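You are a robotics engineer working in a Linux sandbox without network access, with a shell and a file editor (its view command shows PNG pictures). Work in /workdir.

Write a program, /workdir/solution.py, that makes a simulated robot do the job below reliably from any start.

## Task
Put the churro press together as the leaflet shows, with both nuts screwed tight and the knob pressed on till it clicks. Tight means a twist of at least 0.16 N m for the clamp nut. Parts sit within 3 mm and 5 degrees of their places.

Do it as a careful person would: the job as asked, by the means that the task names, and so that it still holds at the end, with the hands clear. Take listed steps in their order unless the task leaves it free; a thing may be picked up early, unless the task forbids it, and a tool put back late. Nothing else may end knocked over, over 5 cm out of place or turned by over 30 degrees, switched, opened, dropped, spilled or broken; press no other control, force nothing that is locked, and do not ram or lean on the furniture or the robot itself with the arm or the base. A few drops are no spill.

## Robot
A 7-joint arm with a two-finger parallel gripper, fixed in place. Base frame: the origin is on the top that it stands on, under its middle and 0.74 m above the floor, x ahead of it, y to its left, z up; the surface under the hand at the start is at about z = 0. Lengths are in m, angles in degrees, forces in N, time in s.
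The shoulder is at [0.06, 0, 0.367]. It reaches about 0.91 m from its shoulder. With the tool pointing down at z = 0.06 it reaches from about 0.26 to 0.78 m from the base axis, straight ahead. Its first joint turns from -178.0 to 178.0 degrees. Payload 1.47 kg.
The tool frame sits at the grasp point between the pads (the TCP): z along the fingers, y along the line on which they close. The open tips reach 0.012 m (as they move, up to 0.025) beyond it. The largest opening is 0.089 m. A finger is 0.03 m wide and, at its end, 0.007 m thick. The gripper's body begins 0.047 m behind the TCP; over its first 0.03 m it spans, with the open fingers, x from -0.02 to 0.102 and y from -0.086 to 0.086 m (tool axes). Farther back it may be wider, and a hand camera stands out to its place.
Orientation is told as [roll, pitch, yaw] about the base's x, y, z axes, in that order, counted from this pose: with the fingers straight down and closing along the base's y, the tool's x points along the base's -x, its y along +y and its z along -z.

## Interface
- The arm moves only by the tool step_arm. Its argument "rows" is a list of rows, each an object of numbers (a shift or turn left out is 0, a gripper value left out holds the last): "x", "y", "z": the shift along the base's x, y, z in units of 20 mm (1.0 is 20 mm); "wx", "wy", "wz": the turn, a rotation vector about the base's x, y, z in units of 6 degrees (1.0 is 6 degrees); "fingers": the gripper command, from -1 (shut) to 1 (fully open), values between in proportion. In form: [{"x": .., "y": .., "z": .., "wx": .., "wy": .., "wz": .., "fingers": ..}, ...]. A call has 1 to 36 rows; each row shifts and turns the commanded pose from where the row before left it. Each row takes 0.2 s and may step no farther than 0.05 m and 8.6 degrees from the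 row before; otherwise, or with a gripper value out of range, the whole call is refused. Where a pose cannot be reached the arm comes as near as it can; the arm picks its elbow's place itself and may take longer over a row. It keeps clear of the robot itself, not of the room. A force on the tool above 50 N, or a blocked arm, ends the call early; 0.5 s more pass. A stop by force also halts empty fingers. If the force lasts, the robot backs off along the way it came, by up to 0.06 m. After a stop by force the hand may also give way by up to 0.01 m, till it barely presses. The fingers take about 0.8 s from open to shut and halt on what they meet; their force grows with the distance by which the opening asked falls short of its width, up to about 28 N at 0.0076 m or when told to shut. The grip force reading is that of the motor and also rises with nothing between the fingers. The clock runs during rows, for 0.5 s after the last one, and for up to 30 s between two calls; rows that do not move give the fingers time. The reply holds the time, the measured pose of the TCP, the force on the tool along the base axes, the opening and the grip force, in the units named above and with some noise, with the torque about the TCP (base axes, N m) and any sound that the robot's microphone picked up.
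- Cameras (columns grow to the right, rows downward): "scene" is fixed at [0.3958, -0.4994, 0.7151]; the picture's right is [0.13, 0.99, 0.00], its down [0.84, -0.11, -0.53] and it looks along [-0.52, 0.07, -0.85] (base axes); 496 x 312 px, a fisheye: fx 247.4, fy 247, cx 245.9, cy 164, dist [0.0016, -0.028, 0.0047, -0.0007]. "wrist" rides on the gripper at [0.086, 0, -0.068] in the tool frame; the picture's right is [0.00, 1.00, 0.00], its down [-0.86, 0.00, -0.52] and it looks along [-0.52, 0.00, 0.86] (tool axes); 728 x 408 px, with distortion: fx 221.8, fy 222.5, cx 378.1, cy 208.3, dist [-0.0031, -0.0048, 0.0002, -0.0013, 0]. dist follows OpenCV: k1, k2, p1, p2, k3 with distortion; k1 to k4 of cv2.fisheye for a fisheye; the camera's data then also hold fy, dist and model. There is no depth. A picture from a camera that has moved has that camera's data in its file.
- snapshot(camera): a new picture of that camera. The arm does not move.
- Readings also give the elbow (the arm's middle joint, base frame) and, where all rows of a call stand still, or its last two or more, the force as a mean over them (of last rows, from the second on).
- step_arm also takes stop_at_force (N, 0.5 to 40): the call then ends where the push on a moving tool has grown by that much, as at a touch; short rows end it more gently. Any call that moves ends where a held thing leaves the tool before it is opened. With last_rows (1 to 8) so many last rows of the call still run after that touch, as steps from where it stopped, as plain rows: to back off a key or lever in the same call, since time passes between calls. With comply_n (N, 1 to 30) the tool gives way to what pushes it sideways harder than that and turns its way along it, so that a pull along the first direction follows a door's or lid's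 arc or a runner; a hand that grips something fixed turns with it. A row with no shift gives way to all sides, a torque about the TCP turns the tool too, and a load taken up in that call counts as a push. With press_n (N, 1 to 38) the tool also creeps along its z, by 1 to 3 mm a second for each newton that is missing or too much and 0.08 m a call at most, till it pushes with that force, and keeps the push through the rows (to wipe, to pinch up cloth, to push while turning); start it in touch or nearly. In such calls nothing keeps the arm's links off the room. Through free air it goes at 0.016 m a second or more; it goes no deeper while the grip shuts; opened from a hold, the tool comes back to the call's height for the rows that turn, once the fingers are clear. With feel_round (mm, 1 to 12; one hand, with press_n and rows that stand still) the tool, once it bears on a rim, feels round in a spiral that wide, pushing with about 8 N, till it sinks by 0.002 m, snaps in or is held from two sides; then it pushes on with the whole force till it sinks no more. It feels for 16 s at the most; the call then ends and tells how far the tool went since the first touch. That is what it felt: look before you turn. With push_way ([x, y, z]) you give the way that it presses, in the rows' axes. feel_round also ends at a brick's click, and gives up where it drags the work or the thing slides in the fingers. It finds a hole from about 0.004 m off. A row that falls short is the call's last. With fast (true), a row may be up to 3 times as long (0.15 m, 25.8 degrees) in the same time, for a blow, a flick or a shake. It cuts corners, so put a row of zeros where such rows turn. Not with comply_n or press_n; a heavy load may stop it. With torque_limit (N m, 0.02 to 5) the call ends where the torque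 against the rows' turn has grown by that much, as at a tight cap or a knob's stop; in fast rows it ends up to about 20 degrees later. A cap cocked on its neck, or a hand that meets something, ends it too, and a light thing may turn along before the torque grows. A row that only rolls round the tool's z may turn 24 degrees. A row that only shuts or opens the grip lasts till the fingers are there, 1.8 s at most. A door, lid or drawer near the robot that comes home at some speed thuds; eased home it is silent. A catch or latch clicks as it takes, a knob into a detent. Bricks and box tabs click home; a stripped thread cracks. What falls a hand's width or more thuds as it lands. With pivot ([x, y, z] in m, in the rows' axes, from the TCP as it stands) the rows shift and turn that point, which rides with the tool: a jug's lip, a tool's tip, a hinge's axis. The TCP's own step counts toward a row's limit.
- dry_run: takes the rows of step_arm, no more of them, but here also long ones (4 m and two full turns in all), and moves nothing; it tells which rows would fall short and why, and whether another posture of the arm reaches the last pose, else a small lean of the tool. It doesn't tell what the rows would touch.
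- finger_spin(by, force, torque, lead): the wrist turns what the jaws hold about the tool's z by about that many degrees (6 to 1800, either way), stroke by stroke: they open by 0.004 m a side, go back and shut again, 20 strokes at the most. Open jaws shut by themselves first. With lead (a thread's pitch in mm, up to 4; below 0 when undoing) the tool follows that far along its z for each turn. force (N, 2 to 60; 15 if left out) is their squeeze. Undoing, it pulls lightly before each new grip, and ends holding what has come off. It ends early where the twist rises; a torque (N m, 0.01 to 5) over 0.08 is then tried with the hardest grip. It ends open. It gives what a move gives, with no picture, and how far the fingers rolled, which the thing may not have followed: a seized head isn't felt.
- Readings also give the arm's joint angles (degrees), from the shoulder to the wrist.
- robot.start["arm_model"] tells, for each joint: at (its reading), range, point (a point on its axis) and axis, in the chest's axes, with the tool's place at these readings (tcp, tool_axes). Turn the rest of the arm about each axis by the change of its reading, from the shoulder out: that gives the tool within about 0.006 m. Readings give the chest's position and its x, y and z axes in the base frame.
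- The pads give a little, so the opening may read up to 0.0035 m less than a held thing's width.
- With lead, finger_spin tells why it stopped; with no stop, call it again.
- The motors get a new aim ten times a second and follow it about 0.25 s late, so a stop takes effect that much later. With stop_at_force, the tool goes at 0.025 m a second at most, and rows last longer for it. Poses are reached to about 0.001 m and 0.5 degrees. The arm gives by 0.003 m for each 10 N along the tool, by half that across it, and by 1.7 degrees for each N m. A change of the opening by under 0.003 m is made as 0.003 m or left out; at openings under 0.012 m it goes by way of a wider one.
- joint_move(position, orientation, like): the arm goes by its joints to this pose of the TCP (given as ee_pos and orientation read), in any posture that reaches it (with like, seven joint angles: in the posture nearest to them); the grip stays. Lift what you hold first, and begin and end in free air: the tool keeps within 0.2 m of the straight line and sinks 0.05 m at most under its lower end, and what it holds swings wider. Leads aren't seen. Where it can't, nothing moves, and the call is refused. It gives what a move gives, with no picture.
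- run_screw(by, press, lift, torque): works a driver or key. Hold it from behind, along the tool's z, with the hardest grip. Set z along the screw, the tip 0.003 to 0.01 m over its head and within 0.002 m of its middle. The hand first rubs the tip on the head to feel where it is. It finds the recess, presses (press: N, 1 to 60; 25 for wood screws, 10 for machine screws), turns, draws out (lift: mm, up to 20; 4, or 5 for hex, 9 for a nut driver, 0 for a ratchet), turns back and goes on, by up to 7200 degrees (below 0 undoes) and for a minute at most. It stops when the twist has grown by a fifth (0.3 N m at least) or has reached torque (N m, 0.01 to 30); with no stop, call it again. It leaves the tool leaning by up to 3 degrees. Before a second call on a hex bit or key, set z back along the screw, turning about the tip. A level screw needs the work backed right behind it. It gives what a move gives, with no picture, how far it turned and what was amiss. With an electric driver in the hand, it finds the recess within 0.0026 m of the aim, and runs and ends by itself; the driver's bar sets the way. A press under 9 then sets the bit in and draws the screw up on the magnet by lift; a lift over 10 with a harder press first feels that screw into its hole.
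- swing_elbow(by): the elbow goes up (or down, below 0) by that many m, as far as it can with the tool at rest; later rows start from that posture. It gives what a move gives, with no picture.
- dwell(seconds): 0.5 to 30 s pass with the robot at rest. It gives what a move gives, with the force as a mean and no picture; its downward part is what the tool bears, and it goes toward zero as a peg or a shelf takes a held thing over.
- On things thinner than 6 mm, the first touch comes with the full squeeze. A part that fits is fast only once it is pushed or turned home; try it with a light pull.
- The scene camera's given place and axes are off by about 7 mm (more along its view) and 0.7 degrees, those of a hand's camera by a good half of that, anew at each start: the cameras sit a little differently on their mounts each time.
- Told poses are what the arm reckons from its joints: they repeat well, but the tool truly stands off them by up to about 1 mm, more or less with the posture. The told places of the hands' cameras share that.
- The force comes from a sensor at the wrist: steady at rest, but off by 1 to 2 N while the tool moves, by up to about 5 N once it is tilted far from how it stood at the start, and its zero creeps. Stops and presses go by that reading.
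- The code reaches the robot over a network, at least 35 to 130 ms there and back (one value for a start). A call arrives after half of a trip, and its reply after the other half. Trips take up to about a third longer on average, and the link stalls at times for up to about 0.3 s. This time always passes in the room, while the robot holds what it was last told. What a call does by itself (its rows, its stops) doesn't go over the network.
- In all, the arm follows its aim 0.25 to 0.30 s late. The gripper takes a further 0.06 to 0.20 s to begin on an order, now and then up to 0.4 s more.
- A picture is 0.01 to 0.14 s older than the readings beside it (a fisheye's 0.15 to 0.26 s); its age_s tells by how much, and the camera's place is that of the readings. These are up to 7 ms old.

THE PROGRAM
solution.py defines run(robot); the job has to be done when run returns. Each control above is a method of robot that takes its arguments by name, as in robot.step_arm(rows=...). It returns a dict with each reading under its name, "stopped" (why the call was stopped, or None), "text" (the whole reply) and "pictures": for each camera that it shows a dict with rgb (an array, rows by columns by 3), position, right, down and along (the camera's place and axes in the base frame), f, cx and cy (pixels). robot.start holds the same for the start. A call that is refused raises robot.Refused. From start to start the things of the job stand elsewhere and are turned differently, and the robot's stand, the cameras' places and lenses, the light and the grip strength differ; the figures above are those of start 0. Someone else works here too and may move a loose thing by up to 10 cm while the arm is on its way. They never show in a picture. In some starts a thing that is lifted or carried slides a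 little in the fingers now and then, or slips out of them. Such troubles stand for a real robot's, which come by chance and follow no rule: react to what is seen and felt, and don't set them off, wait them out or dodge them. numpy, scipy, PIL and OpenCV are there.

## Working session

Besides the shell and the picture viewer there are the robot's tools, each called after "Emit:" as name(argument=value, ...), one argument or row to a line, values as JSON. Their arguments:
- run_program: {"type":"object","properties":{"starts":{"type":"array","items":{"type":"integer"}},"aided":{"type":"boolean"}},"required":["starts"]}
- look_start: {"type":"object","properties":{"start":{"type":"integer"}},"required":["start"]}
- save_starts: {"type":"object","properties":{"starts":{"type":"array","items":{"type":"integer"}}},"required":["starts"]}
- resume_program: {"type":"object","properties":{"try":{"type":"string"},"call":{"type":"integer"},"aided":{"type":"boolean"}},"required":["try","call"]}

Start 0 reads:
clock: 0.0
ee_pos: [-0.0173, -0.5054, 0.2832]
orientation: [0.0, -0.1, 0.0]
ft_force: [0.0, 0.0, 0.0]
moment: [0.0, 0.0, 0.0]
opening: 0.0889
finger_force: 0.2
joint angles: [-94.6, 10.3, -4.4, 111.8, 1.1, 58.0, 80.5]
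elbow: [0.0481, -0.1029, 0.6459]
chest position: [-0.0001, -0.0001, 0.3669]
chest axes: [[1.0, 0.0004, 0.0], [-0.0004, 1.0, 0.0], [0.0, 0.0, 1.0]]
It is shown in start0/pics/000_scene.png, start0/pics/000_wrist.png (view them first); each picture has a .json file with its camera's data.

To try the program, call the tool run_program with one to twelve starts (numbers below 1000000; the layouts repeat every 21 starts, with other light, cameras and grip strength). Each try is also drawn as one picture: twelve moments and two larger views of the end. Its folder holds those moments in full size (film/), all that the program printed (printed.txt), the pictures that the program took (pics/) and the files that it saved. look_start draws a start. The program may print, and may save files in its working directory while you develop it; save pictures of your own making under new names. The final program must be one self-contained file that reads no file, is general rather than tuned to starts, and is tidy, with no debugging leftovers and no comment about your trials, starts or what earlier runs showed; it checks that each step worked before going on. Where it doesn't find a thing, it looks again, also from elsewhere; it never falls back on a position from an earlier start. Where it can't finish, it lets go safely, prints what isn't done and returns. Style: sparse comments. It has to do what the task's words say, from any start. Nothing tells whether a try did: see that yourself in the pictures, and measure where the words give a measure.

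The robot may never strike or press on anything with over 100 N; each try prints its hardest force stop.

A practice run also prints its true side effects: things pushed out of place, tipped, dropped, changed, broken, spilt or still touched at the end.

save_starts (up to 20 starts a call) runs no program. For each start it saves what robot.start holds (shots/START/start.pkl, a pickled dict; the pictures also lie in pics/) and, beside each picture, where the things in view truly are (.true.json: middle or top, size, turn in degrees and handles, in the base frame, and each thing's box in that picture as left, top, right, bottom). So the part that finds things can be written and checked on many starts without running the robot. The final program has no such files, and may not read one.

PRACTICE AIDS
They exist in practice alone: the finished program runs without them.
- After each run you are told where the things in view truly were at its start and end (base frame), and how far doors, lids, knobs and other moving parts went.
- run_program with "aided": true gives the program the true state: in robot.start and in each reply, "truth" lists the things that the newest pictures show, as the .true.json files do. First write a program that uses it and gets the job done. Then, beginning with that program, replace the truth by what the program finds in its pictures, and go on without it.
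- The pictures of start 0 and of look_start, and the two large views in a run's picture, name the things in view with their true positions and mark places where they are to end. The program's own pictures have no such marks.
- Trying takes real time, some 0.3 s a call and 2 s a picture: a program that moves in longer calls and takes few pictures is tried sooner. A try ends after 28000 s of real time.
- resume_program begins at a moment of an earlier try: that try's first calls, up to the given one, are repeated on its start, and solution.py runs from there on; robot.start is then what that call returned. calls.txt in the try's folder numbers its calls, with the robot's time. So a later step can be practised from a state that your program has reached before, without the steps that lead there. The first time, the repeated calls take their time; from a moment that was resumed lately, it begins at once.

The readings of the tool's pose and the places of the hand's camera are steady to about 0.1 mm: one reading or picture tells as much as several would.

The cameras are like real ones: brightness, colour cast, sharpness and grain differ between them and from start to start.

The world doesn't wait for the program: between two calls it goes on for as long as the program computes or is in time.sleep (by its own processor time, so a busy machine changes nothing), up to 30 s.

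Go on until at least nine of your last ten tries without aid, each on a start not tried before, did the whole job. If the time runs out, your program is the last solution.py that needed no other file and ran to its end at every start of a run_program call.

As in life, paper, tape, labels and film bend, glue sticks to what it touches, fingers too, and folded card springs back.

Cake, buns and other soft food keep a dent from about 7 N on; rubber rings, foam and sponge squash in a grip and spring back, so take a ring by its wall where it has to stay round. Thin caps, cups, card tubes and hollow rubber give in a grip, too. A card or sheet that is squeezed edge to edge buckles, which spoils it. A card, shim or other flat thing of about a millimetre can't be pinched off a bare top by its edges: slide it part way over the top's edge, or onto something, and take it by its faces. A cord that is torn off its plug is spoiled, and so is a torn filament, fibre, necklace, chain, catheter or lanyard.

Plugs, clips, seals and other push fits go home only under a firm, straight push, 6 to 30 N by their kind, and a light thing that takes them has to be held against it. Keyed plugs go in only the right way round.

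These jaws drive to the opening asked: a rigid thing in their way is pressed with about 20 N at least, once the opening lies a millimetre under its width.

```bash
cd /workdir; ls -laR . | head -50; cat start0/pics/*.json; nproc; free -g; python3 -c "import cv2, numpy, scipy; print(cv2.__version__, numpy.__version__, scipy.__version__)"
```

```text
.:
total 16
drwxr-xr-x  4 agent agent 4096 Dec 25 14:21 .
drwxr-xr-x 22 root  root  4096 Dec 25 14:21 ..
drwxr-xr-x  2 agent agent 4096 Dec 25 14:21 pics
drwxr-xr-x  3 agent agent 4096 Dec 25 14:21 start0

./pics:
total 8
drwxr-xr-x 2 agent agent 4096 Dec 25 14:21 .
drwxr-xr-x 4 agent agent 4096 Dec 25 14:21 ..

./start0:
total 12
drwxr-xr-x 3 agent agent 4096 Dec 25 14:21 .
drwxr-xr-x 4 agent agent 4096 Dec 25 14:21 ..
drwxr-xr-x 2 agent agent 4096 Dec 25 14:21 pics

./start0/pics:
total 572
drwxr-xr-x 2 agent agent   4096 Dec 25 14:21 .
drwxr-xr-x 3 agent agent   4096 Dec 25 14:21 ..
-rw-r--r-- 1 agent agent    274 Jan  1  1970 000_scene.json
-rw-r--r-- 1 agent agent 232703 Jan  1  1970 000_scene.png
-rw-r--r-- 1 agent agent    279 Jan  1  1970 000_wrist.json
-rw-r--r-- 1 agent agent 335696 Jan  1  1970 000_wrist.png
{"position": [0.3958, -0.4994, 0.7151], "right": [0.1307, 0.9914, 0.0], "down": [0.8437, -0.1113, -0.5251], "along": [-0.5206, 0.0687, -0.8511], "f": 247.4, "cx": 245.9, "cy": 164.0, "fy": 247.0, "dist": [0.0016, -0.028, 0.0047, -0.0007], "model": "fisheye", "age_s": 0.228}{"position": [-0.1037, -0.5057, 0.3508], "right": [0.0022, 1.0, -0.0005], "down": [0.8546, -0.0016, 0.5192], "along": [0.5192, -0.0016, -0.8546], "f": 221.8, "cx": 378.1, "cy": 208.3, "fy": 222.5, "dist": [-0.0031, -0.0048, 0.0002, -0.0013, 0], "model": "radial", "age_s": 0.015}2
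               total        used        free      shared  buff/cache   available
Mem:               3           0           3           0           0           3
Swap:              0           0           0
4.12.0 2.3.5 1.16.1
```

View /workdir/start0/pics/000_scene.png

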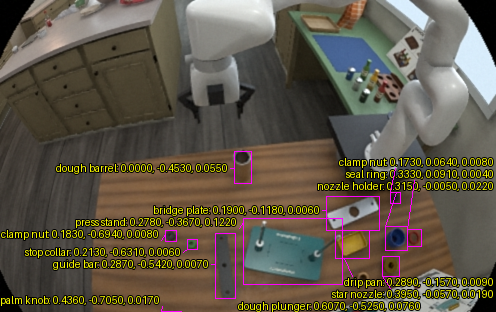

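View /workdir/start0/pics/000_wrist.png

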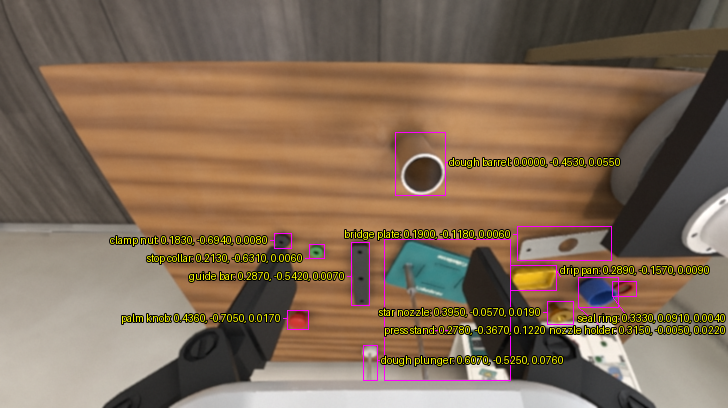

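Emit:
save_starts(
  starts=[0,1,2,3,4,5,6,7,8,9,10,11,12,13,14,15,16,17,18,19],
)

```text
shots/0: start.pkl, pics/000_scene.true.json, pics/000_wrist.true.json
shots/1: start.pkl, pics/000_scene.true.json, pics/000_wrist.true.json
shots/2: start.pkl, pics/000_scene.true.json, pics/000_wrist.true.json
shots/3: start.pkl, pics/000_scene.true.json, pics/000_wrist.true.json
shots/4: start.pkl, pics/000_scene.true.json, pics/000_wrist.true.json
shots/5: start.pkl, pics/000_scene.true.json, pics/000_wrist.true.json
shots/6: start.pkl, pics/000_scene.true.json, pics/000_wrist.true.json
shots/7: start.pkl, pics/000_scene.true.json, pics/000_wrist.true.json
shots/8: start.pkl, pics/000_scene.true.json, pics/000_wrist.true.json
shots/9: start.pkl, pics/000_scene.true.json, pics/000_wrist.true.json
shots/10: start.pkl, pics/000_scene.true.json, pics/000_wrist.true.json
shots/11: start.pkl, pics/000_scene.true.json, pics/000_wrist.true.json
shots/12: start.pkl, pics/000_scene.true.json, pics/000_wrist.true.json
shots/13: start.pkl, pics/000_scene.true.json, pics/000_wrist.true.json
shots/14: start.pkl, pics/000_scene.true.json, pics/000_wrist.true.json
shots/15: start.pkl, pics/000_scene.true.json, pics/000_wrist.true.json
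shots/16: start.pkl, pics/000_scene.true.json, pics/000_wrist.true.json
shots/17: start.pkl, pics/000_scene.true.json, pics/000_wrist.true.json
shots/18: start.pkl, pics/000_scene.true.json, pics/000_wrist.true.json
shots/19: start.pkl, pics/000_scene.true.json, pics/000_wrist.true.json
```

Emit:
look_start(
  start=1,
)

```text
clock: 0.0
ee_pos: [0.3722, 0.3165, 0.2868]
orientation: [-0.1, 0.1, 0.1]
ft_force: [0.0, 0.0, 0.0]
moment: [0.0, 0.0, 0.0]
opening: 0.0887
finger_force: 0.1
joint angles: [39.3, -2.1, 6.0, 126.2, 0.3, 56.0, -134.9]
elbow: [0.0892, 0.031, 0.6619]
chest position: [-0.0001, 0.0, 0.3671]
chest axes: [[1.0, -0.0002, 0.0], [0.0002, 1.0, 0.0], [0.0, 0.0, 1.0]]
pictures: runs/002_start1/pics/000_scene.png, runs/002_start1/pics/000_wrist.png
```

```bash
cd /workdir; cat shots/0/pics/000_scene.true.json; echo; cat shots/0/pics/000_wrist.true.json; echo; python3 -c "
import pickle
d=pickle.load(open('shots/0/start.pkl','rb'))
for k,v in d.items():
    if k=='pictures':
        for c,p in v.items():
            print(c,{a:(b.shape if hasattr(b,'shape') and len(b.shape)>1 else b) for a,b in p.items()})
    else: print(k,repr(v))
"
```

```text
{"time_s": 0.0, "things": [{"name": "press stand", "centre": [0.278, -0.367, 0.122], "size": [0.22, 0.13, 0.245], "yaw": 69.0, "tilt": 0, "foot_top_z": [0.0, 0.245], "box": [243, 218, 342, 284]}, {"name": "drip pan", "centre": [0.289, -0.157, 0.009], "size": [0.09, 0.056, 0.018], "yaw": -82.0, "tilt": 0, "foot_top_z": [0.0, 0.018], "box": [335, 230, 369, 258]}, {"name": "bridge plate", "centre": [0.19, -0.118, 0.006], "size": [0.188, 0.054, 0.012], "yaw": -80.0, "tilt": 0, "foot_top_z": [0.0, 0.012], "box": [326, 196, 379, 230]}, {"name": "nozzle holder", "centre": [0.315, -0.005, 0.022], "size": [0.059, 0.059, 0.044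], "yaw": 0.0, "tilt": 0, "foot_top_z": [0.0, 0.044], "box": [385, 226, 407, 250]}, {"name": "star nozzle", "centre": [0.395, -0.057, 0.019], "size": [0.05, 0.05, 0.037], "yaw": -44.0, "tilt": 0, "foot_top_z": [0.0, 0.037], "box": [382, 256, 399, 276]}, {"name": "seal ring", "centre": [0.333, 0.091, 0.004], "size": [0.05, 0.05, 0.008], "yaw": -134.0, "tilt": 0, "foot_top_z": [0.0, 0.008], "box": [407, 229, 421, 246]}, {"name": "dough barrel", "centre": [0.0, -0.453, 0.055], "size": [0.051, 0.051, 0.11], "yaw": -7.0, "tilt": 0, "foot_top_z": [0.0, 0.11], "box": [234, 151, 251, 183]}, {"name": "dough plunger", "centre": [0.607, -0.525, 0.076], "size": [0.043, 0.043, 0.152], "yaw": 150.0, "tilt": 0, "foot_top_z": [0.0, 0.152], "box": [238, 364, 255, 389]}, {"name": "guide bar", "centre": [0.287, -0.542, 0.007], "size": [0.188, 0.036, 0.014], "yaw": 0.0, "tilt": 0, "foot_top_z": [0.0, 0.014], "box": [215, 233, 235, 298]}, {"name": "stop collar", "centre": [0.213, -0.631, 0.006], "size": [0.028, 0.027, 0.012], "yaw": -161.0, "tilt": 0, "foot_top_z": [0.0, 0.012], "box": [187, 239, 197, 249]}, {"name": "clamp nut", "centre": [0.173, 0.064, 0.008], "size": [0.032, 0.032, 0.015], "yaw": -139.0, "tilt": 0, "foot_top_z": [0.0, 0.015], "box": [390, 192, 400, 203]}, {"name": "clamp nut", "centre": [0.183, -0.694, 0.008], "size": [0.032, 0.032, 0.015], "yaw": -103.0, "tilt": 0, "foot_top_z": [0.0, 0.015], "box": [165, 230, 176, 241]}, {"name": "palm knob", "centre": [0.436, -0.705, 0.017], "size": [0.048, 0.048, 0.034], "yaw": 167.0, "tilt": 0, "foot_top_z": [0.0, 0.034], "box": [161, 311, 181, 330]}]}
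{"time_s": 0.0, "things": [{"name": "press stand", "centre": [0.278, -0.367, 0.122], "size": [0.22, 0.13, 0.245], "yaw": 69.0, "tilt": 0, "foot_top_z": [0.0, 0.245], "box": [384, 239, 510, 380]}, {"name": "drip pan", "centre": [0.289, -0.157, 0.009], "size": [0.09, 0.056, 0.018], "yaw": -82.0, "tilt": 0, "foot_top_z": [0.0, 0.018], "box": [510, 265, 556, 290]}, {"name": "bridge plate", "centre": [0.19, -0.118, 0.006], "size": [0.188, 0.054, 0.012], "yaw": -80.0, "tilt": 0, "foot_top_z": [0.0, 0.012], "box": [517, 226, 611, 260]}, {"name": "nozzle holder", "centre": [0.315, -0.005, 0.022], "size": [0.059, 0.059, 0.044], "yaw": 0.0, "tilt": 0, "foot_top_z": [0.0, 0.044], "box": [578, 277, 618, 307]}, {"name": "star nozzle", "centre": [0.395, -0.057, 0.019], "size": [0.05, 0.05, 0.037], "yaw": -44.0, "tilt": 0, "foot_top_z": [0.0, 0.037], "box": [547, 301, 573, 324]}, {"name": "seal ring", "centre": [0.333, 0.091, 0.004], "size": [0.05, 0.05, 0.008], "yaw": -134.0, "tilt": 0, "foot_top_z": [0.0, 0.008], "box": [612, 281, 636, 296]}, {"name": "dough barrel", "centre": [0.0, -0.453, 0.055], "size": [0.051, 0.051, 0.11], "yaw": -7.0, "tilt": 0, "foot_top_z": [0.0, 0.11], "box": [395, 132, 445, 195]}, {"name": "dough plunger", "centre": [0.607, -0.525, 0.076], "size": [0.043, 0.043, 0.152], "yaw": 150.0, "tilt": 0, "foot_top_z": [0.0, 0.152], "box": [363, 345, 377, 380]}, {"name": "guide bar", "centre": [0.287, -0.542, 0.007], "size": [0.188, 0.036, 0.014], "yaw": 0.0, "tilt": 0, "foot_top_z": [0.0, 0.014], "box": [351, 242, 369, 305]}, {"name": "stop collar", "centre": [0.213, -0.631, 0.006], "size": [0.028, 0.027, 0.012], "yaw": -161.0, "tilt": 0, "foot_top_z": [0.0, 0.012], "box": [309, 244, 324, 258]}, {"name": "clamp nut", "centre": [0.173, 0.064, 0.008], "size": [0.032, 0.032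, 0.015], "yaw": -139.0, "tilt": 0, "foot_top_z": [0.0, 0.015]}, {"name": "clamp nut", "centre": [0.183, -0.694, 0.008], "size": [0.032, 0.032, 0.015], "yaw": -103.0, "tilt": 0, "foot_top_z": [0.0, 0.015], "box": [274, 233, 291, 248]}, {"name": "palm knob", "centre": [0.436, -0.705, 0.017], "size": [0.048, 0.048, 0.034], "yaw": 167.0, "tilt": 0, "foot_top_z": [0.0, 0.034], "box": [287, 310, 308, 329]}]}
stopped None
text 'clock: 0.0\nee_pos: [-0.0173, -0.5054, 0.2832]\norientation: [0.0, -0.1, 0.0]\nft_force: [0.0, 0.0, 0.0]\nmoment: [0.0, 0.0, 0.0]\nopening: 0.0889\nfinger_force: 0.2\njoint angles: [-94.6, 10.3, -4.4, 111.8, 1.1, 58.0, 80.5]\nelbow: [0.0481, -0.1029, 0.6459]\nchest position: [-0.0001, -0.0001, 0.3669]\nchest axes: [[1.0, 0.0004, 0.0], [-0.0004, 1.0, 0.0], [0.0, 0.0, 1.0]]'
clock 0.0
ee_pos [-0.0173, -0.5054, 0.2832]
orientation [0.0, -0.1, 0.0]
ft_force [0.0, 0.0, 0.0]
moment [0.0, 0.0, 0.0]
opening 0.0889
finger_force 0.2
joint angles [-94.6, 10.3, -4.4, 111.8, 1.1, 58.0, 80.5]
elbow [0.0481, -0.1029, 0.6459]
chest position [-0.0001, -0.0001, 0.3669]
chest axes [[1.0, 0.0004, 0.0], [-0.0004, 1.0, 0.0], [0.0, 0.0, 1.0]]
scene {'position': array([ 0.3958, -0.4994,  0.7151]), 'right': array([0.1307, 0.9914, 0.    ]), 'down': array([ 0.8437, -0.1113, -0.5251]), 'along': array([-0.5206,  0.0687, -0.8511]), 'f': 247.4, 'cx': 245.9, 'cy': 164.0, 'fy': 247.0, 'dist': array([ 0.0016, -0.028 ,  0.0047, -0.0007]), 'model': 'fisheye', 'age_s': 0.228, 'rgb': (312, 496, 3)}
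wrist {'position': array([-0.1037, -0.5057,  0.3508]), 'right': array([ 2.2e-03,  1.0e+00, -5.0e-04]), 'down': array([ 0.8546, -0.0016,  0.5192]), 'along': array([ 0.5192, -0.0016, -0.8546]), 'f': 221.8, 'cx': 378.1, 'cy': 208.3, 'fy': 222.5, 'dist': array([-0.0031, -0.0048,  0.0002, -0.0013,  0.    ]), 'model': 'radial', 'age_s': 0.015, 'rgb': (408, 728, 3)}
arm_model {'at': [-94.57, 10.31, -4.44, 111.78, 1.06, 57.95, 80.52], 'range': [[-175.0, 175.0], [-116.0, 118.0], [-175.0, 175.0], [-3.0, 181.0], [-175.0, 175.0], [-95.0, 178.0], [-175.0, 175.0]], 'point': [[0.06, 0.0, 0.0], [0.06, 0.0, 0.0], [0.0558, -0.0523, 0.2883], [0.0477, -0.1033, 0.2789], [-0.0054, -0.4304, 0.1628], [-0.0054, -0.4304, 0.1628], [-0.0178, -0.5054, 0.0658]], 'axis': [[0.0, 0.0, 1.0], [0.9968, -0.0798, 0.0], [-0.0143, -0.1784, 0.9839], [0.9877, -0.1554, -0.0139], [-0.139, -0.836, -0.5308], [0.9863, -0.1651, 0.0018], [0.0018, -0.0001, -1.0]], 'slides': [False, False, False, False, False, False, False], 'tcp': [-0.0176, -0.5054, -0.084], 'tool_axes': [[-1.0, 0.0004, -0.0018], [0.0004, 1.0, -0.0001], [0.0018, -0.0001, -1.0]]}
```

View /workdir/runs/002_start1/pics/000_scene.png

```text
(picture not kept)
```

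View /workdir/runs/002_start1/pics/000_wrist.png

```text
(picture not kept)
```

```bash
cd /workdir; mkdir -p dev; cat > dev/over.py <<'E'
import pickle, json, numpy as np, cv2, glob
tiles=[]
for s in range(20):
    d=pickle.load(open(f'shots/{s}/start.pkl','rb'))
    th={}
    for c in ('scene','wrist'):
        for t in json.load(open(f'shots/{s}/pics/000_{c}.true.json'))['things']:
            th[(t['name'],tuple(t['centre']))]=t
    print('--',s,d['ee_pos'],d['orientation'],d['joint angles'], np.round(d['pictures']['scene']['position'],2), d['pictures']['wrist']['f'], d['pictures']['wrist']['rgb'].shape, d['pictures']['scene']['rgb'].shape,d['pictures']['scene']['f'], len(th))
    im=np.full((480,480,3),255,np.uint8)
    P=lambda x,y:(int(240-y*250),int(290-x*250))
    cv2.circle(im,P(0,0),20,(0,0,0),1)
    cv2.circle(im,P(0.06,0),int(.72*250),(200,200,200),1)
    cv2.circle(im,P(0.06,0),int(.2*250),(200,200,200),1)
    cv2.drawMarker(im,P(*d['ee_pos'][:2]),(0,0,255))
    for t in th.values():
        c=t['centre'];a=np.radians(t['yaw']);R=np.array([[np.cos(a),-np.sin(a)],[np.sin(a),np.cos(a)]])
        pts=[P(*(np.array(c[:2])+R@np.array([i*t['size'][0]/2,j*t['size'][1]/2]))) for i,j in((1,1),(1,-1),(-1,-1),(-1,1))]
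        cv2.polylines(im,[np.array(pts)],True,(255,0,0),1)
        cv2.putText(im,t['name'].split()[-1][:4],P(*c[:2]),0,0.35,(0,0,0))
        if t['name']=='press stand':
            cv2.line(im,P(*c[:2]),P(*(np.array(c[:2])+R@[0,.1])),(0,150,0),1)
    cv2.putText(im,str(s),(5,20),0,0.7,(0,0,0))
    tiles.append(im)
for k in range(2):
    cv2.imwrite(f'dev/over{k}.png',np.vstack([np.hstack((tiles+[tiles[0]*0]*4)[k*12+i*4:k*12+i*4+4]) for i in range(3)]))
E
python3 dev/over.py
```

```text
-- 0 [-0.0173, -0.5054, 0.2832] [0.0, -0.1, 0.0] [-94.6, 10.3, -4.4, 111.8, 1.1, 58.0, 80.5] [ 0.4  -0.5   0.72] 221.8 (408, 728, 3) (312, 496, 3) 247.4 13
-- 1 [0.3722, 0.3165, 0.2868] [-0.1, 0.1, 0.1] [39.3, -2.1, 6.0, 126.2, 0.3, 56.0, -134.9] [0.06 0.65 0.56] 221.8 (408, 728, 3) (312, 496, 3) 247.4 12
-- 2 [0.4674, 0.2582, 0.2557] [0.0, 0.0, 0.0] [8.1, 7.8, 25.0, 120.7, -4.1, 52.3, -144.6] [ 0.22 -0.64  0.56] 221.8 (408, 728, 3) (312, 496, 3) 247.4 15
-- 3 [0.4915, -0.2095, 0.2791] [0.0, -0.1, 0.0] [-23.6, 4.8, -2.4, 119.5, 0.3, 55.7, 153.9] [0.4  0.49 0.72] 221.8 (408, 728, 3) (312, 496, 3) 247.4 15
-- 4 [0.4153, 0.1225, 0.3587] [0.0, 0.0, 0.0] [74.3, -29.7, -46.6, 130.0, -22.1, 72.6, -141.3] [ 0.22 -0.49  0.56] 221.8 (408, 728, 3) (312, 496, 3) 247.4 14
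-- 5 [0.3008, -0.368, 0.289] [0.0, 0.0, 0.0] [-58.7, -3.2, 1.9, 127.0, 0.1, 56.1, 123.1] [0.4  0.5  0.71] 221.8 (408, 728, 3) (312, 496, 3) 247.4 13
-- 6 [0.5261, -0.0926, 0.2543] [0.1, -0.1, 0.1] [12.2, 6.5, -24.0, 122.5, 3.5, 51.6, 166.1] [0.22 0.5  0.71] 221.8 (408, 728, 3) (312, 496, 3) 247.4 13
-- 7 [0.3292, 0.238, 0.2658] [0.0, 0.0, 0.1] [42.0, -16.7, -0.5, 144.8, -0.2, 52.0, -138.4] [ 0.4  -0.49  0.56] 221.8 (408, 728, 3) (312, 496, 3) 247.4 14
-- 8 [0.0908, -0.487, 0.3497] [0.0, 0.0, 0.1] [-84.7, 2.7, -1.8, 110.0, 0.1, 67.3, 93.5] [ 0.4  -0.5   0.55] 221.8 (408, 728, 3) (312, 496, 3) 247.4 13
-- 9 [0.4484, 0.1147, 0.2817] [0.0, 0.0, 0.0] [91.9, -28.7, -69.4, 133.1, -30.8, 61.6, -139.2] [ 0.22 -0.64  0.72] 221.8 (408, 728, 3) (312, 496, 3) 247.4 15
-- 10 [0.4632, -0.215, 0.2884] [0.1, 0.0, 0.0] [-27.4, 0.1, -0.7, 123.5, 0.1, 56.5, 151.9] [0.39 0.65 0.56] 221.8 (408, 728, 3) (312, 496, 3) 247.4 14
-- 11 [0.4029, -0.052, 0.3524] [0.0, 0.0, 0.1] [71.4, -59.6, -55.9, 132.7, -45.6, 90.7, -146.1] [0.22 0.49 0.72] 221.8 (408, 728, 3) (312, 496, 3) 247.4 12
-- 12 [0.4469, -0.122, 0.3509] [-0.1, 0.0, 0.0] [-104.3, -49.6, 65.5, 123.3, 44.0, 84.7, 125.5] [ 0.06 -0.49  0.56] 221.8 (408, 728, 3) (312, 496, 3) 247.4 13
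-- 13 [0.462, 0.0239, 0.271] [0.0, 0.0, 0.0] [82.9, -33.8, -72.8, 133.9, -36.7, 62.7, -147.8] [ 0.22 -0.49  0.56] 221.8 (408, 728, 3) (312, 496, 3) 247.4 15
-- 14 [0.226, -0.476, 0.2818] [0.0, 0.0, 0.0] [-67.4, 9.1, -3.5, 113.6, 0.7, 57.4, 108.7] [ 0.39 -0.5   0.56] 221.8 (408, 728, 3) (312, 496, 3) 247.4 13
-- 15 [0.4799, -0.2332, 0.2515] [0.0, 0.0, 0.0] [-27.5, 7.2, -1.6, 121.4, 0.3, 51.5, 150.7] [ 0.05 -0.65  0.56] 221.8 (408, 728, 3) (312, 496, 3) 247.4 15
-- 16 [0.5077, -0.1292, 0.2665] [0.0, 0.0, 0.0] [6.2, 3.6, -22.6, 123.5, 1.8, 53.2, 162.5] [ 0.4  -0.65  0.56] 221.8 (408, 728, 3) (312, 496, 3) 247.4 15
-- 17 [0.5214, -0.117, 0.252] [0.0, -0.1, 0.1] [61.4, 47.4, -89.7, 118.7, 51.2, 70.8, 129.6] [ 0.22 -0.64  0.56] 221.8 (408, 728, 3) (312, 496, 3) 247.4 15
-- 18 [0.4798, -0.2347, 0.2591] [0.0, -0.1, 0.0] [-30.7, 6.5, 1.5, 120.9, -0.2, 52.6, 150.9] [0.05 0.65 0.56] 221.8 (408, 728, 3) (312, 496, 3) 247.4 13
-- 19 [0.304, -0.3772, 0.307] [0.0, 0.0, 0.0] [-58.6, -2.6, 1.4, 123.3, 0.1, 59.3, 122.8] [0.4  0.5  0.72] 221.8 (408, 728, 3) (312, 496, 3) 247.4 14
```

View /workdir/dev/over0.png

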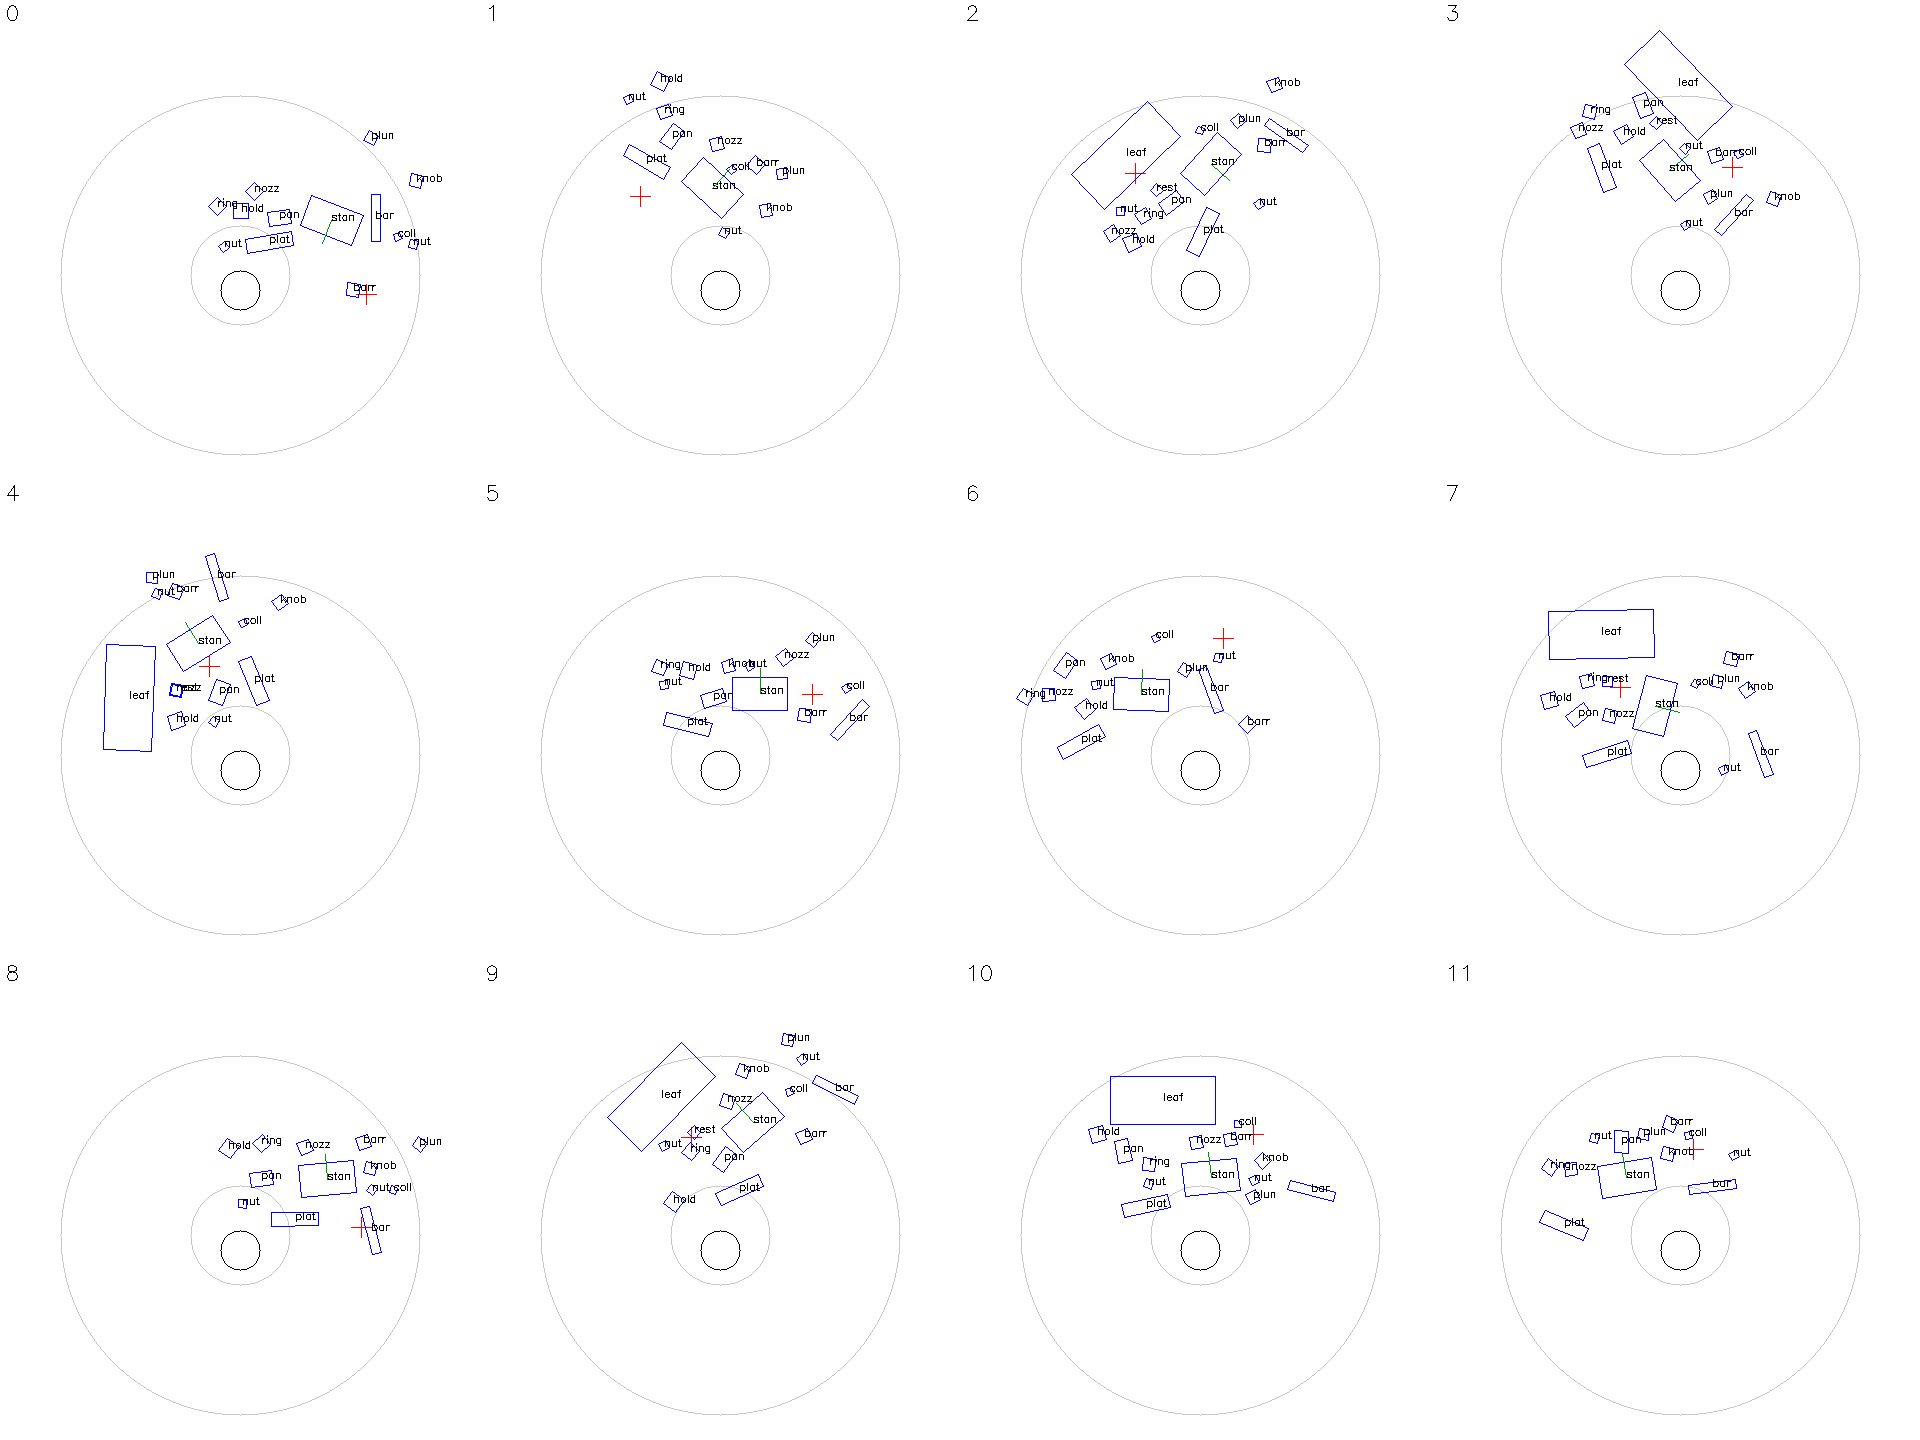

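View /workdir/dev/over1.png

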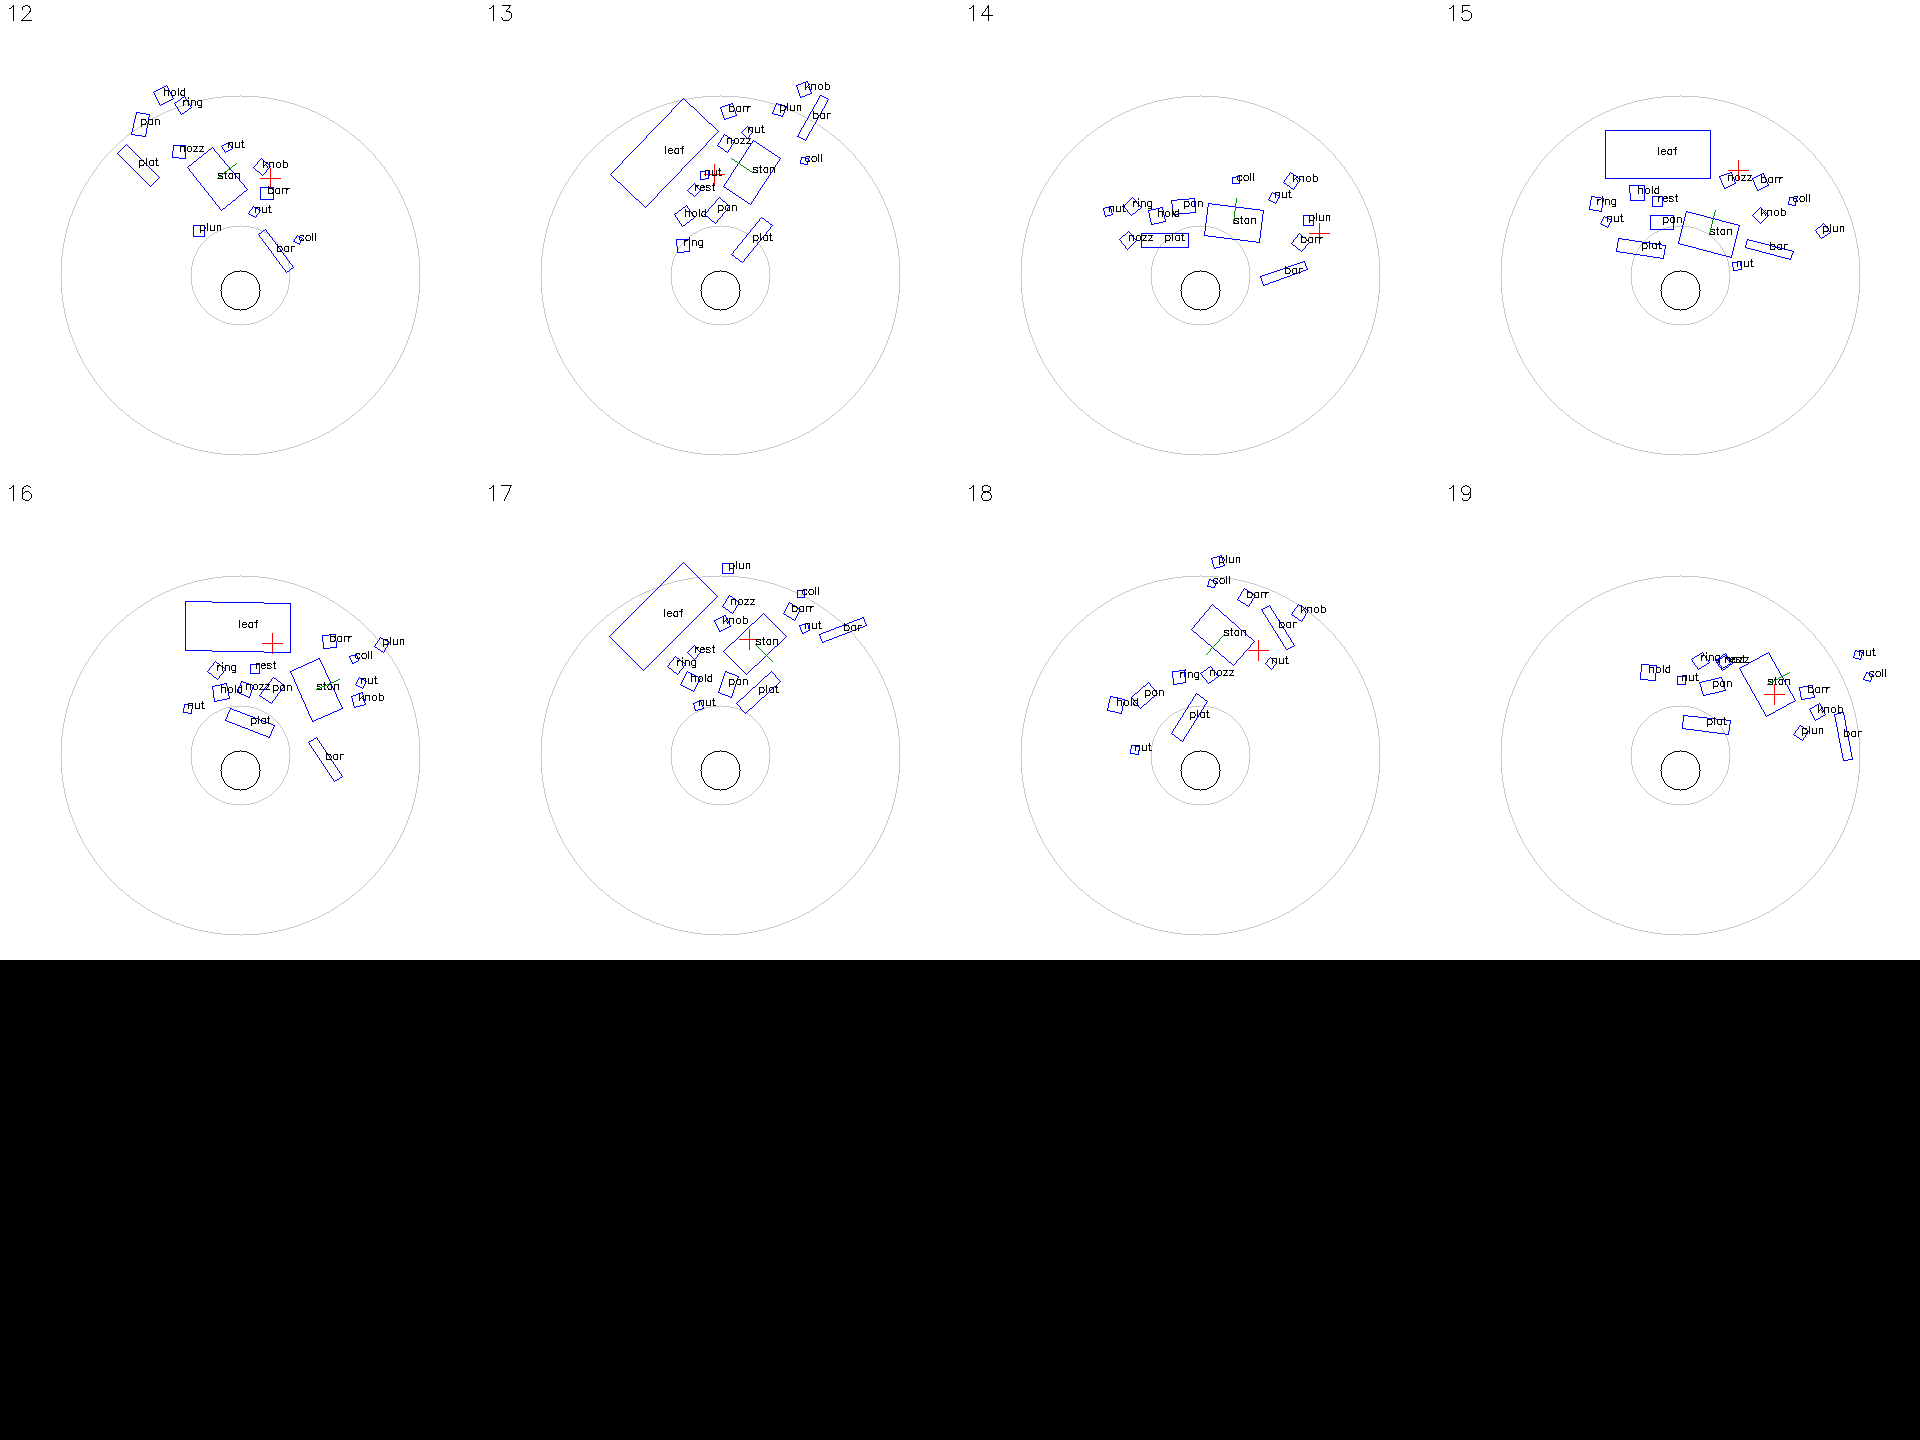

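```bash
cd /workdir; cat > dev/o2.py <<'E'
import pickle, json, numpy as np, cv2, glob, collections
S=collections.defaultdict(list)
for s in range(20):
    th={}
    for c in ('scene','wrist'):
        for t in json.load(open(f'shots/{s}/pics/000_{c}.true.json'))['things']:
            th[(t['name'],tuple(t['centre']))]=t
    for t in th.values():
        S[t['name']].append((s,t))
for n,l in S.items():
    print(n,len(l),collections.Counter((tuple(t['size']),t['tilt'],tuple(t['foot_top_z'])) for s,t in l), set(k for s,t in l for k in t))
for s,t in S[[n for n in S if 'leaf' in n][0]]: print(s,t)
for s,t in S[[n for n in S if 'rest' in n][0]]: print(s,t)
ims=[cv2.cvtColor(pickle.load(open(f'shots/{s}/start.pkl','rb'))['pictures']['wrist']['rgb'],cv2.COLOR_RGB2BGR) for s in range(20)]
for k in range(3):
    l=(ims+[ims[0]*0]*4)[k*8:k*8+8]
    cv2.imwrite(f'dev/w{k}.png',np.vstack([np.hstack(l[i*2:i*2+2]) for i in range(4)]))
E
python3 dev/o2.py
```

```text
press stand 20 Counter({((0.22, 0.13, 0.245), 0, (0.0, 0.245)): 20}) {'size', 'foot_top_z', 'name', 'box', 'centre', 'yaw', 'tilt'}
drip pan 20 Counter({((0.09, 0.056, 0.018), 0, (0.0, 0.018)): 20}) {'size', 'foot_top_z', 'name', 'box', 'centre', 'yaw', 'tilt'}
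bridge plate 20 Counter({((0.188, 0.054, 0.012), 0, (0.0, 0.012)): 20}) {'size', 'foot_top_z', 'name', 'box', 'centre', 'yaw', 'tilt'}
nozzle holder 19 Counter({((0.059, 0.059, 0.044), 0, (0.0, 0.044)): 19}) {'size', 'foot_top_z', 'name', 'box', 'centre', 'yaw', 'tilt'}
star nozzle 20 Counter({((0.05, 0.05, 0.037), 0, (0.0, 0.037)): 18, ((0.05, 0.05, 0.037), 0, (0.004, 0.041)): 2}) {'size', 'foot_top_z', 'name', 'box', 'centre', 'yaw', 'tilt'}
seal ring 19 Counter({((0.05, 0.05, 0.008), 0, (0.0, 0.008)): 19}) {'size', 'foot_top_z', 'name', 'box', 'centre', 'yaw', 'tilt'}
dough barrel 20 Counter({((0.051, 0.051, 0.11), 0, (0.0, 0.11)): 20}) {'size', 'foot_top_z', 'name', 'box', 'centre', 'yaw', 'tilt'}
dough plunger 20 Counter({((0.043, 0.043, 0.152), 0, (0.0, 0.152)): 20}) {'size', 'foot_top_z', 'name', 'box', 'centre', 'yaw', 'tilt'}
guide bar 19 Counter({((0.188, 0.036, 0.014), 0, (0.0, 0.014)): 19}) {'size', 'foot_top_z', 'name', 'box', 'centre', 'yaw', 'tilt'}
stop collar 20 Counter({((0.028, 0.027, 0.012), 0, (0.0, 0.012)): 20}) {'size', 'foot_top_z', 'name', 'box', 'centre', 'yaw', 'tilt'}
clamp nut 39 Counter({((0.032, 0.032, 0.015), 0, (0.0, 0.015)): 39}) {'size', 'foot_top_z', 'name', 'box', 'centre', 'yaw', 'tilt'}
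palm knob 20 Counter({((0.048, 0.048, 0.034), 0, (0.0, 0.034)): 20}) {'size', 'foot_top_z', 'name', 'box', 'centre', 'yaw', 'tilt'}
churro press leaflet 10 Counter({((0.42, 0.193, 0.265), 0, (0.0, 0.265)): 10}) {'size', 'foot_top_z', 'name', 'box', 'centre', 'yaw', 'tilt'}
nozzle rest 10 Counter({((0.038, 0.038, 0.032), 0, (0.0, 0.032)): 10}) {'size', 'foot_top_z', 'name', 'box', 'centre', 'yaw', 'tilt'}
2 {'name': 'churro press leaflet', 'centre': [0.537, 0.296, 0.133], 'size': [0.42, 0.193, 0.265], 'yaw': -46.0, 'tilt': 0, 'foot_top_z': [0.0, 0.265], 'box': [273, 10, 761, 426]}
3 {'name': 'churro press leaflet', 'centre': [0.818, 0.006, 0.133], 'size': [0.42, 0.193, 0.265], 'yaw': -136.0, 'tilt': 0, 'foot_top_z': [0.0, 0.265], 'box': [380, 202, 555, 393]}
4 {'name': 'churro press leaflet', 'centre': [0.288, 0.443, 0.133], 'size': [0.42, 0.193, 0.265], 'yaw': -2.0, 'tilt': 0, 'foot_top_z': [0.0, 0.265], 'box': [488, -35, 775, 273]}
7 {'name': 'churro press leaflet', 'centre': [0.543, 0.313, 0.133], 'size': [0.42, 0.193, 0.265], 'yaw': -89.0, 'tilt': 0, 'foot_top_z': [0.0, 0.265], 'box': [268, 209, 616, 402]}
9 {'name': 'churro press leaflet', 'centre': [0.612, 0.234, 0.133], 'size': [0.42, 0.193, 0.265], 'yaw': -45.0, 'tilt': 0, 'foot_top_z': [0.0, 0.265], 'box': [331, 102, 773, 424]}
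10 {'name': 'churro press leaflet', 'centre': [0.598, 0.148, 0.133], 'size': [0.42, 0.193, 0.265], 'yaw': -90.0, 'tilt': 0, 'foot_top_z': [0.0, 0.265], 'box': [448, 163, 776, 395]}
13 {'name': 'churro press leaflet', 'centre': [0.548, 0.222, 0.133], 'size': [0.42, 0.193, 0.265], 'yaw': -44.0, 'tilt': 0, 'foot_top_z': [0.0, 0.265], 'box': [369, 34, 765, 396]}
15 {'name': 'churro press leaflet', 'centre': [0.542, 0.09, 0.133], 'size': [0.42, 0.193, 0.265], 'yaw': -90.0, 'tilt': 0, 'foot_top_z': [0.0, 0.265], 'box': [444, 118, 774, 425]}
16 {'name': 'churro press leaflet', 'centre': [0.572, 0.008, 0.133], 'size': [0.42, 0.193, 0.265], 'yaw': -91.0, 'tilt': 0, 'foot_top_z': [0.0, 0.265], 'box': [276, 116, 774, 394]}
17 {'name': 'churro press leaflet', 'centre': [0.613, 0.225, 0.133], 'size': [0.42, 0.193, 0.265], 'yaw': -45.0, 'tilt': 0, 'foot_top_z': [0.0, 0.265], 'box': [446, 34, 765, 453]}
2 {'name': 'nozzle rest', 'centre': [0.4, 0.173, 0.016], 'size': [0.038, 0.038, 0.032], 'yaw': 135.0, 'tilt': 0, 'foot_top_z': [0.0, 0.032], 'box': [284, 75, 323, 111]}
3 {'name': 'nozzle rest', 'centre': [0.668, 0.095, 0.016], 'size': [0.038, 0.038, 0.032], 'yaw': 45.0, 'tilt': 0, 'foot_top_z': [0.0, 0.032], 'box': [526, 223, 557, 250]}
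4 {'name': 'nozzle rest', 'centre': [0.318, 0.254, 0.016], 'size': [0.038, 0.038, 0.032], 'yaw': 167.0, 'tilt': 0, 'foot_top_z': [0.0, 0.032], 'box': [450, 58, 455, 79]}
7 {'name': 'nozzle rest', 'centre': [0.355, 0.29, 0.016], 'size': [0.038, 0.038, 0.032], 'yaw': 90.0, 'tilt': 0, 'foot_top_z': [0.0, 0.032], 'box': [400, 147, 429, 179]}
9 {'name': 'nozzle rest', 'centre': [0.47, 0.103, 0.016], 'size': [0.038, 0.038, 0.032], 'yaw': 135.0, 'tilt': 0, 'foot_top_z': [0.0, 0.032], 'box': [355, 142, 380, 173]}
13 {'name': 'nozzle rest', 'centre': [0.4, 0.103, 0.016], 'size': [0.038, 0.038, 0.032], 'yaw': 135.0, 'tilt': 0, 'foot_top_z': [0.0, 0.032], 'box': [420, 82, 455, 116]}
15 {'name': 'nozzle rest', 'centre': [0.355, 0.09, 0.016], 'size': [0.038, 0.038, 0.032], 'yaw': 90.0, 'tilt': 0, 'foot_top_z': [0.0, 0.032], 'box': [639, 9, 709, 61]}
16 {'name': 'nozzle rest', 'centre': [0.405, -0.06, 0.016], 'size': [0.038, 0.038, 0.032], 'yaw': 90.0, 'tilt': 0, 'foot_top_z': [0.0, 0.032], 'box': [416, 37, 454, 77]}
17 {'name': 'nozzle rest', 'centre': [0.47, 0.103, 0.016], 'size': [0.038, 0.038, 0.032], 'yaw': 135.0, 'tilt': 0, 'foot_top_z': [0.0, 0.032], 'box': [531, 90, 581, 128]}
19 {'name': 'nozzle rest', 'centre': [0.431, -0.176, 0.016], 'size': [0.038, 0.038, 0.032], 'yaw': 124.0, 'tilt': 0, 'foot_top_z': [0.0, 0.032], 'box': [472, 197, 493, 213]}
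```

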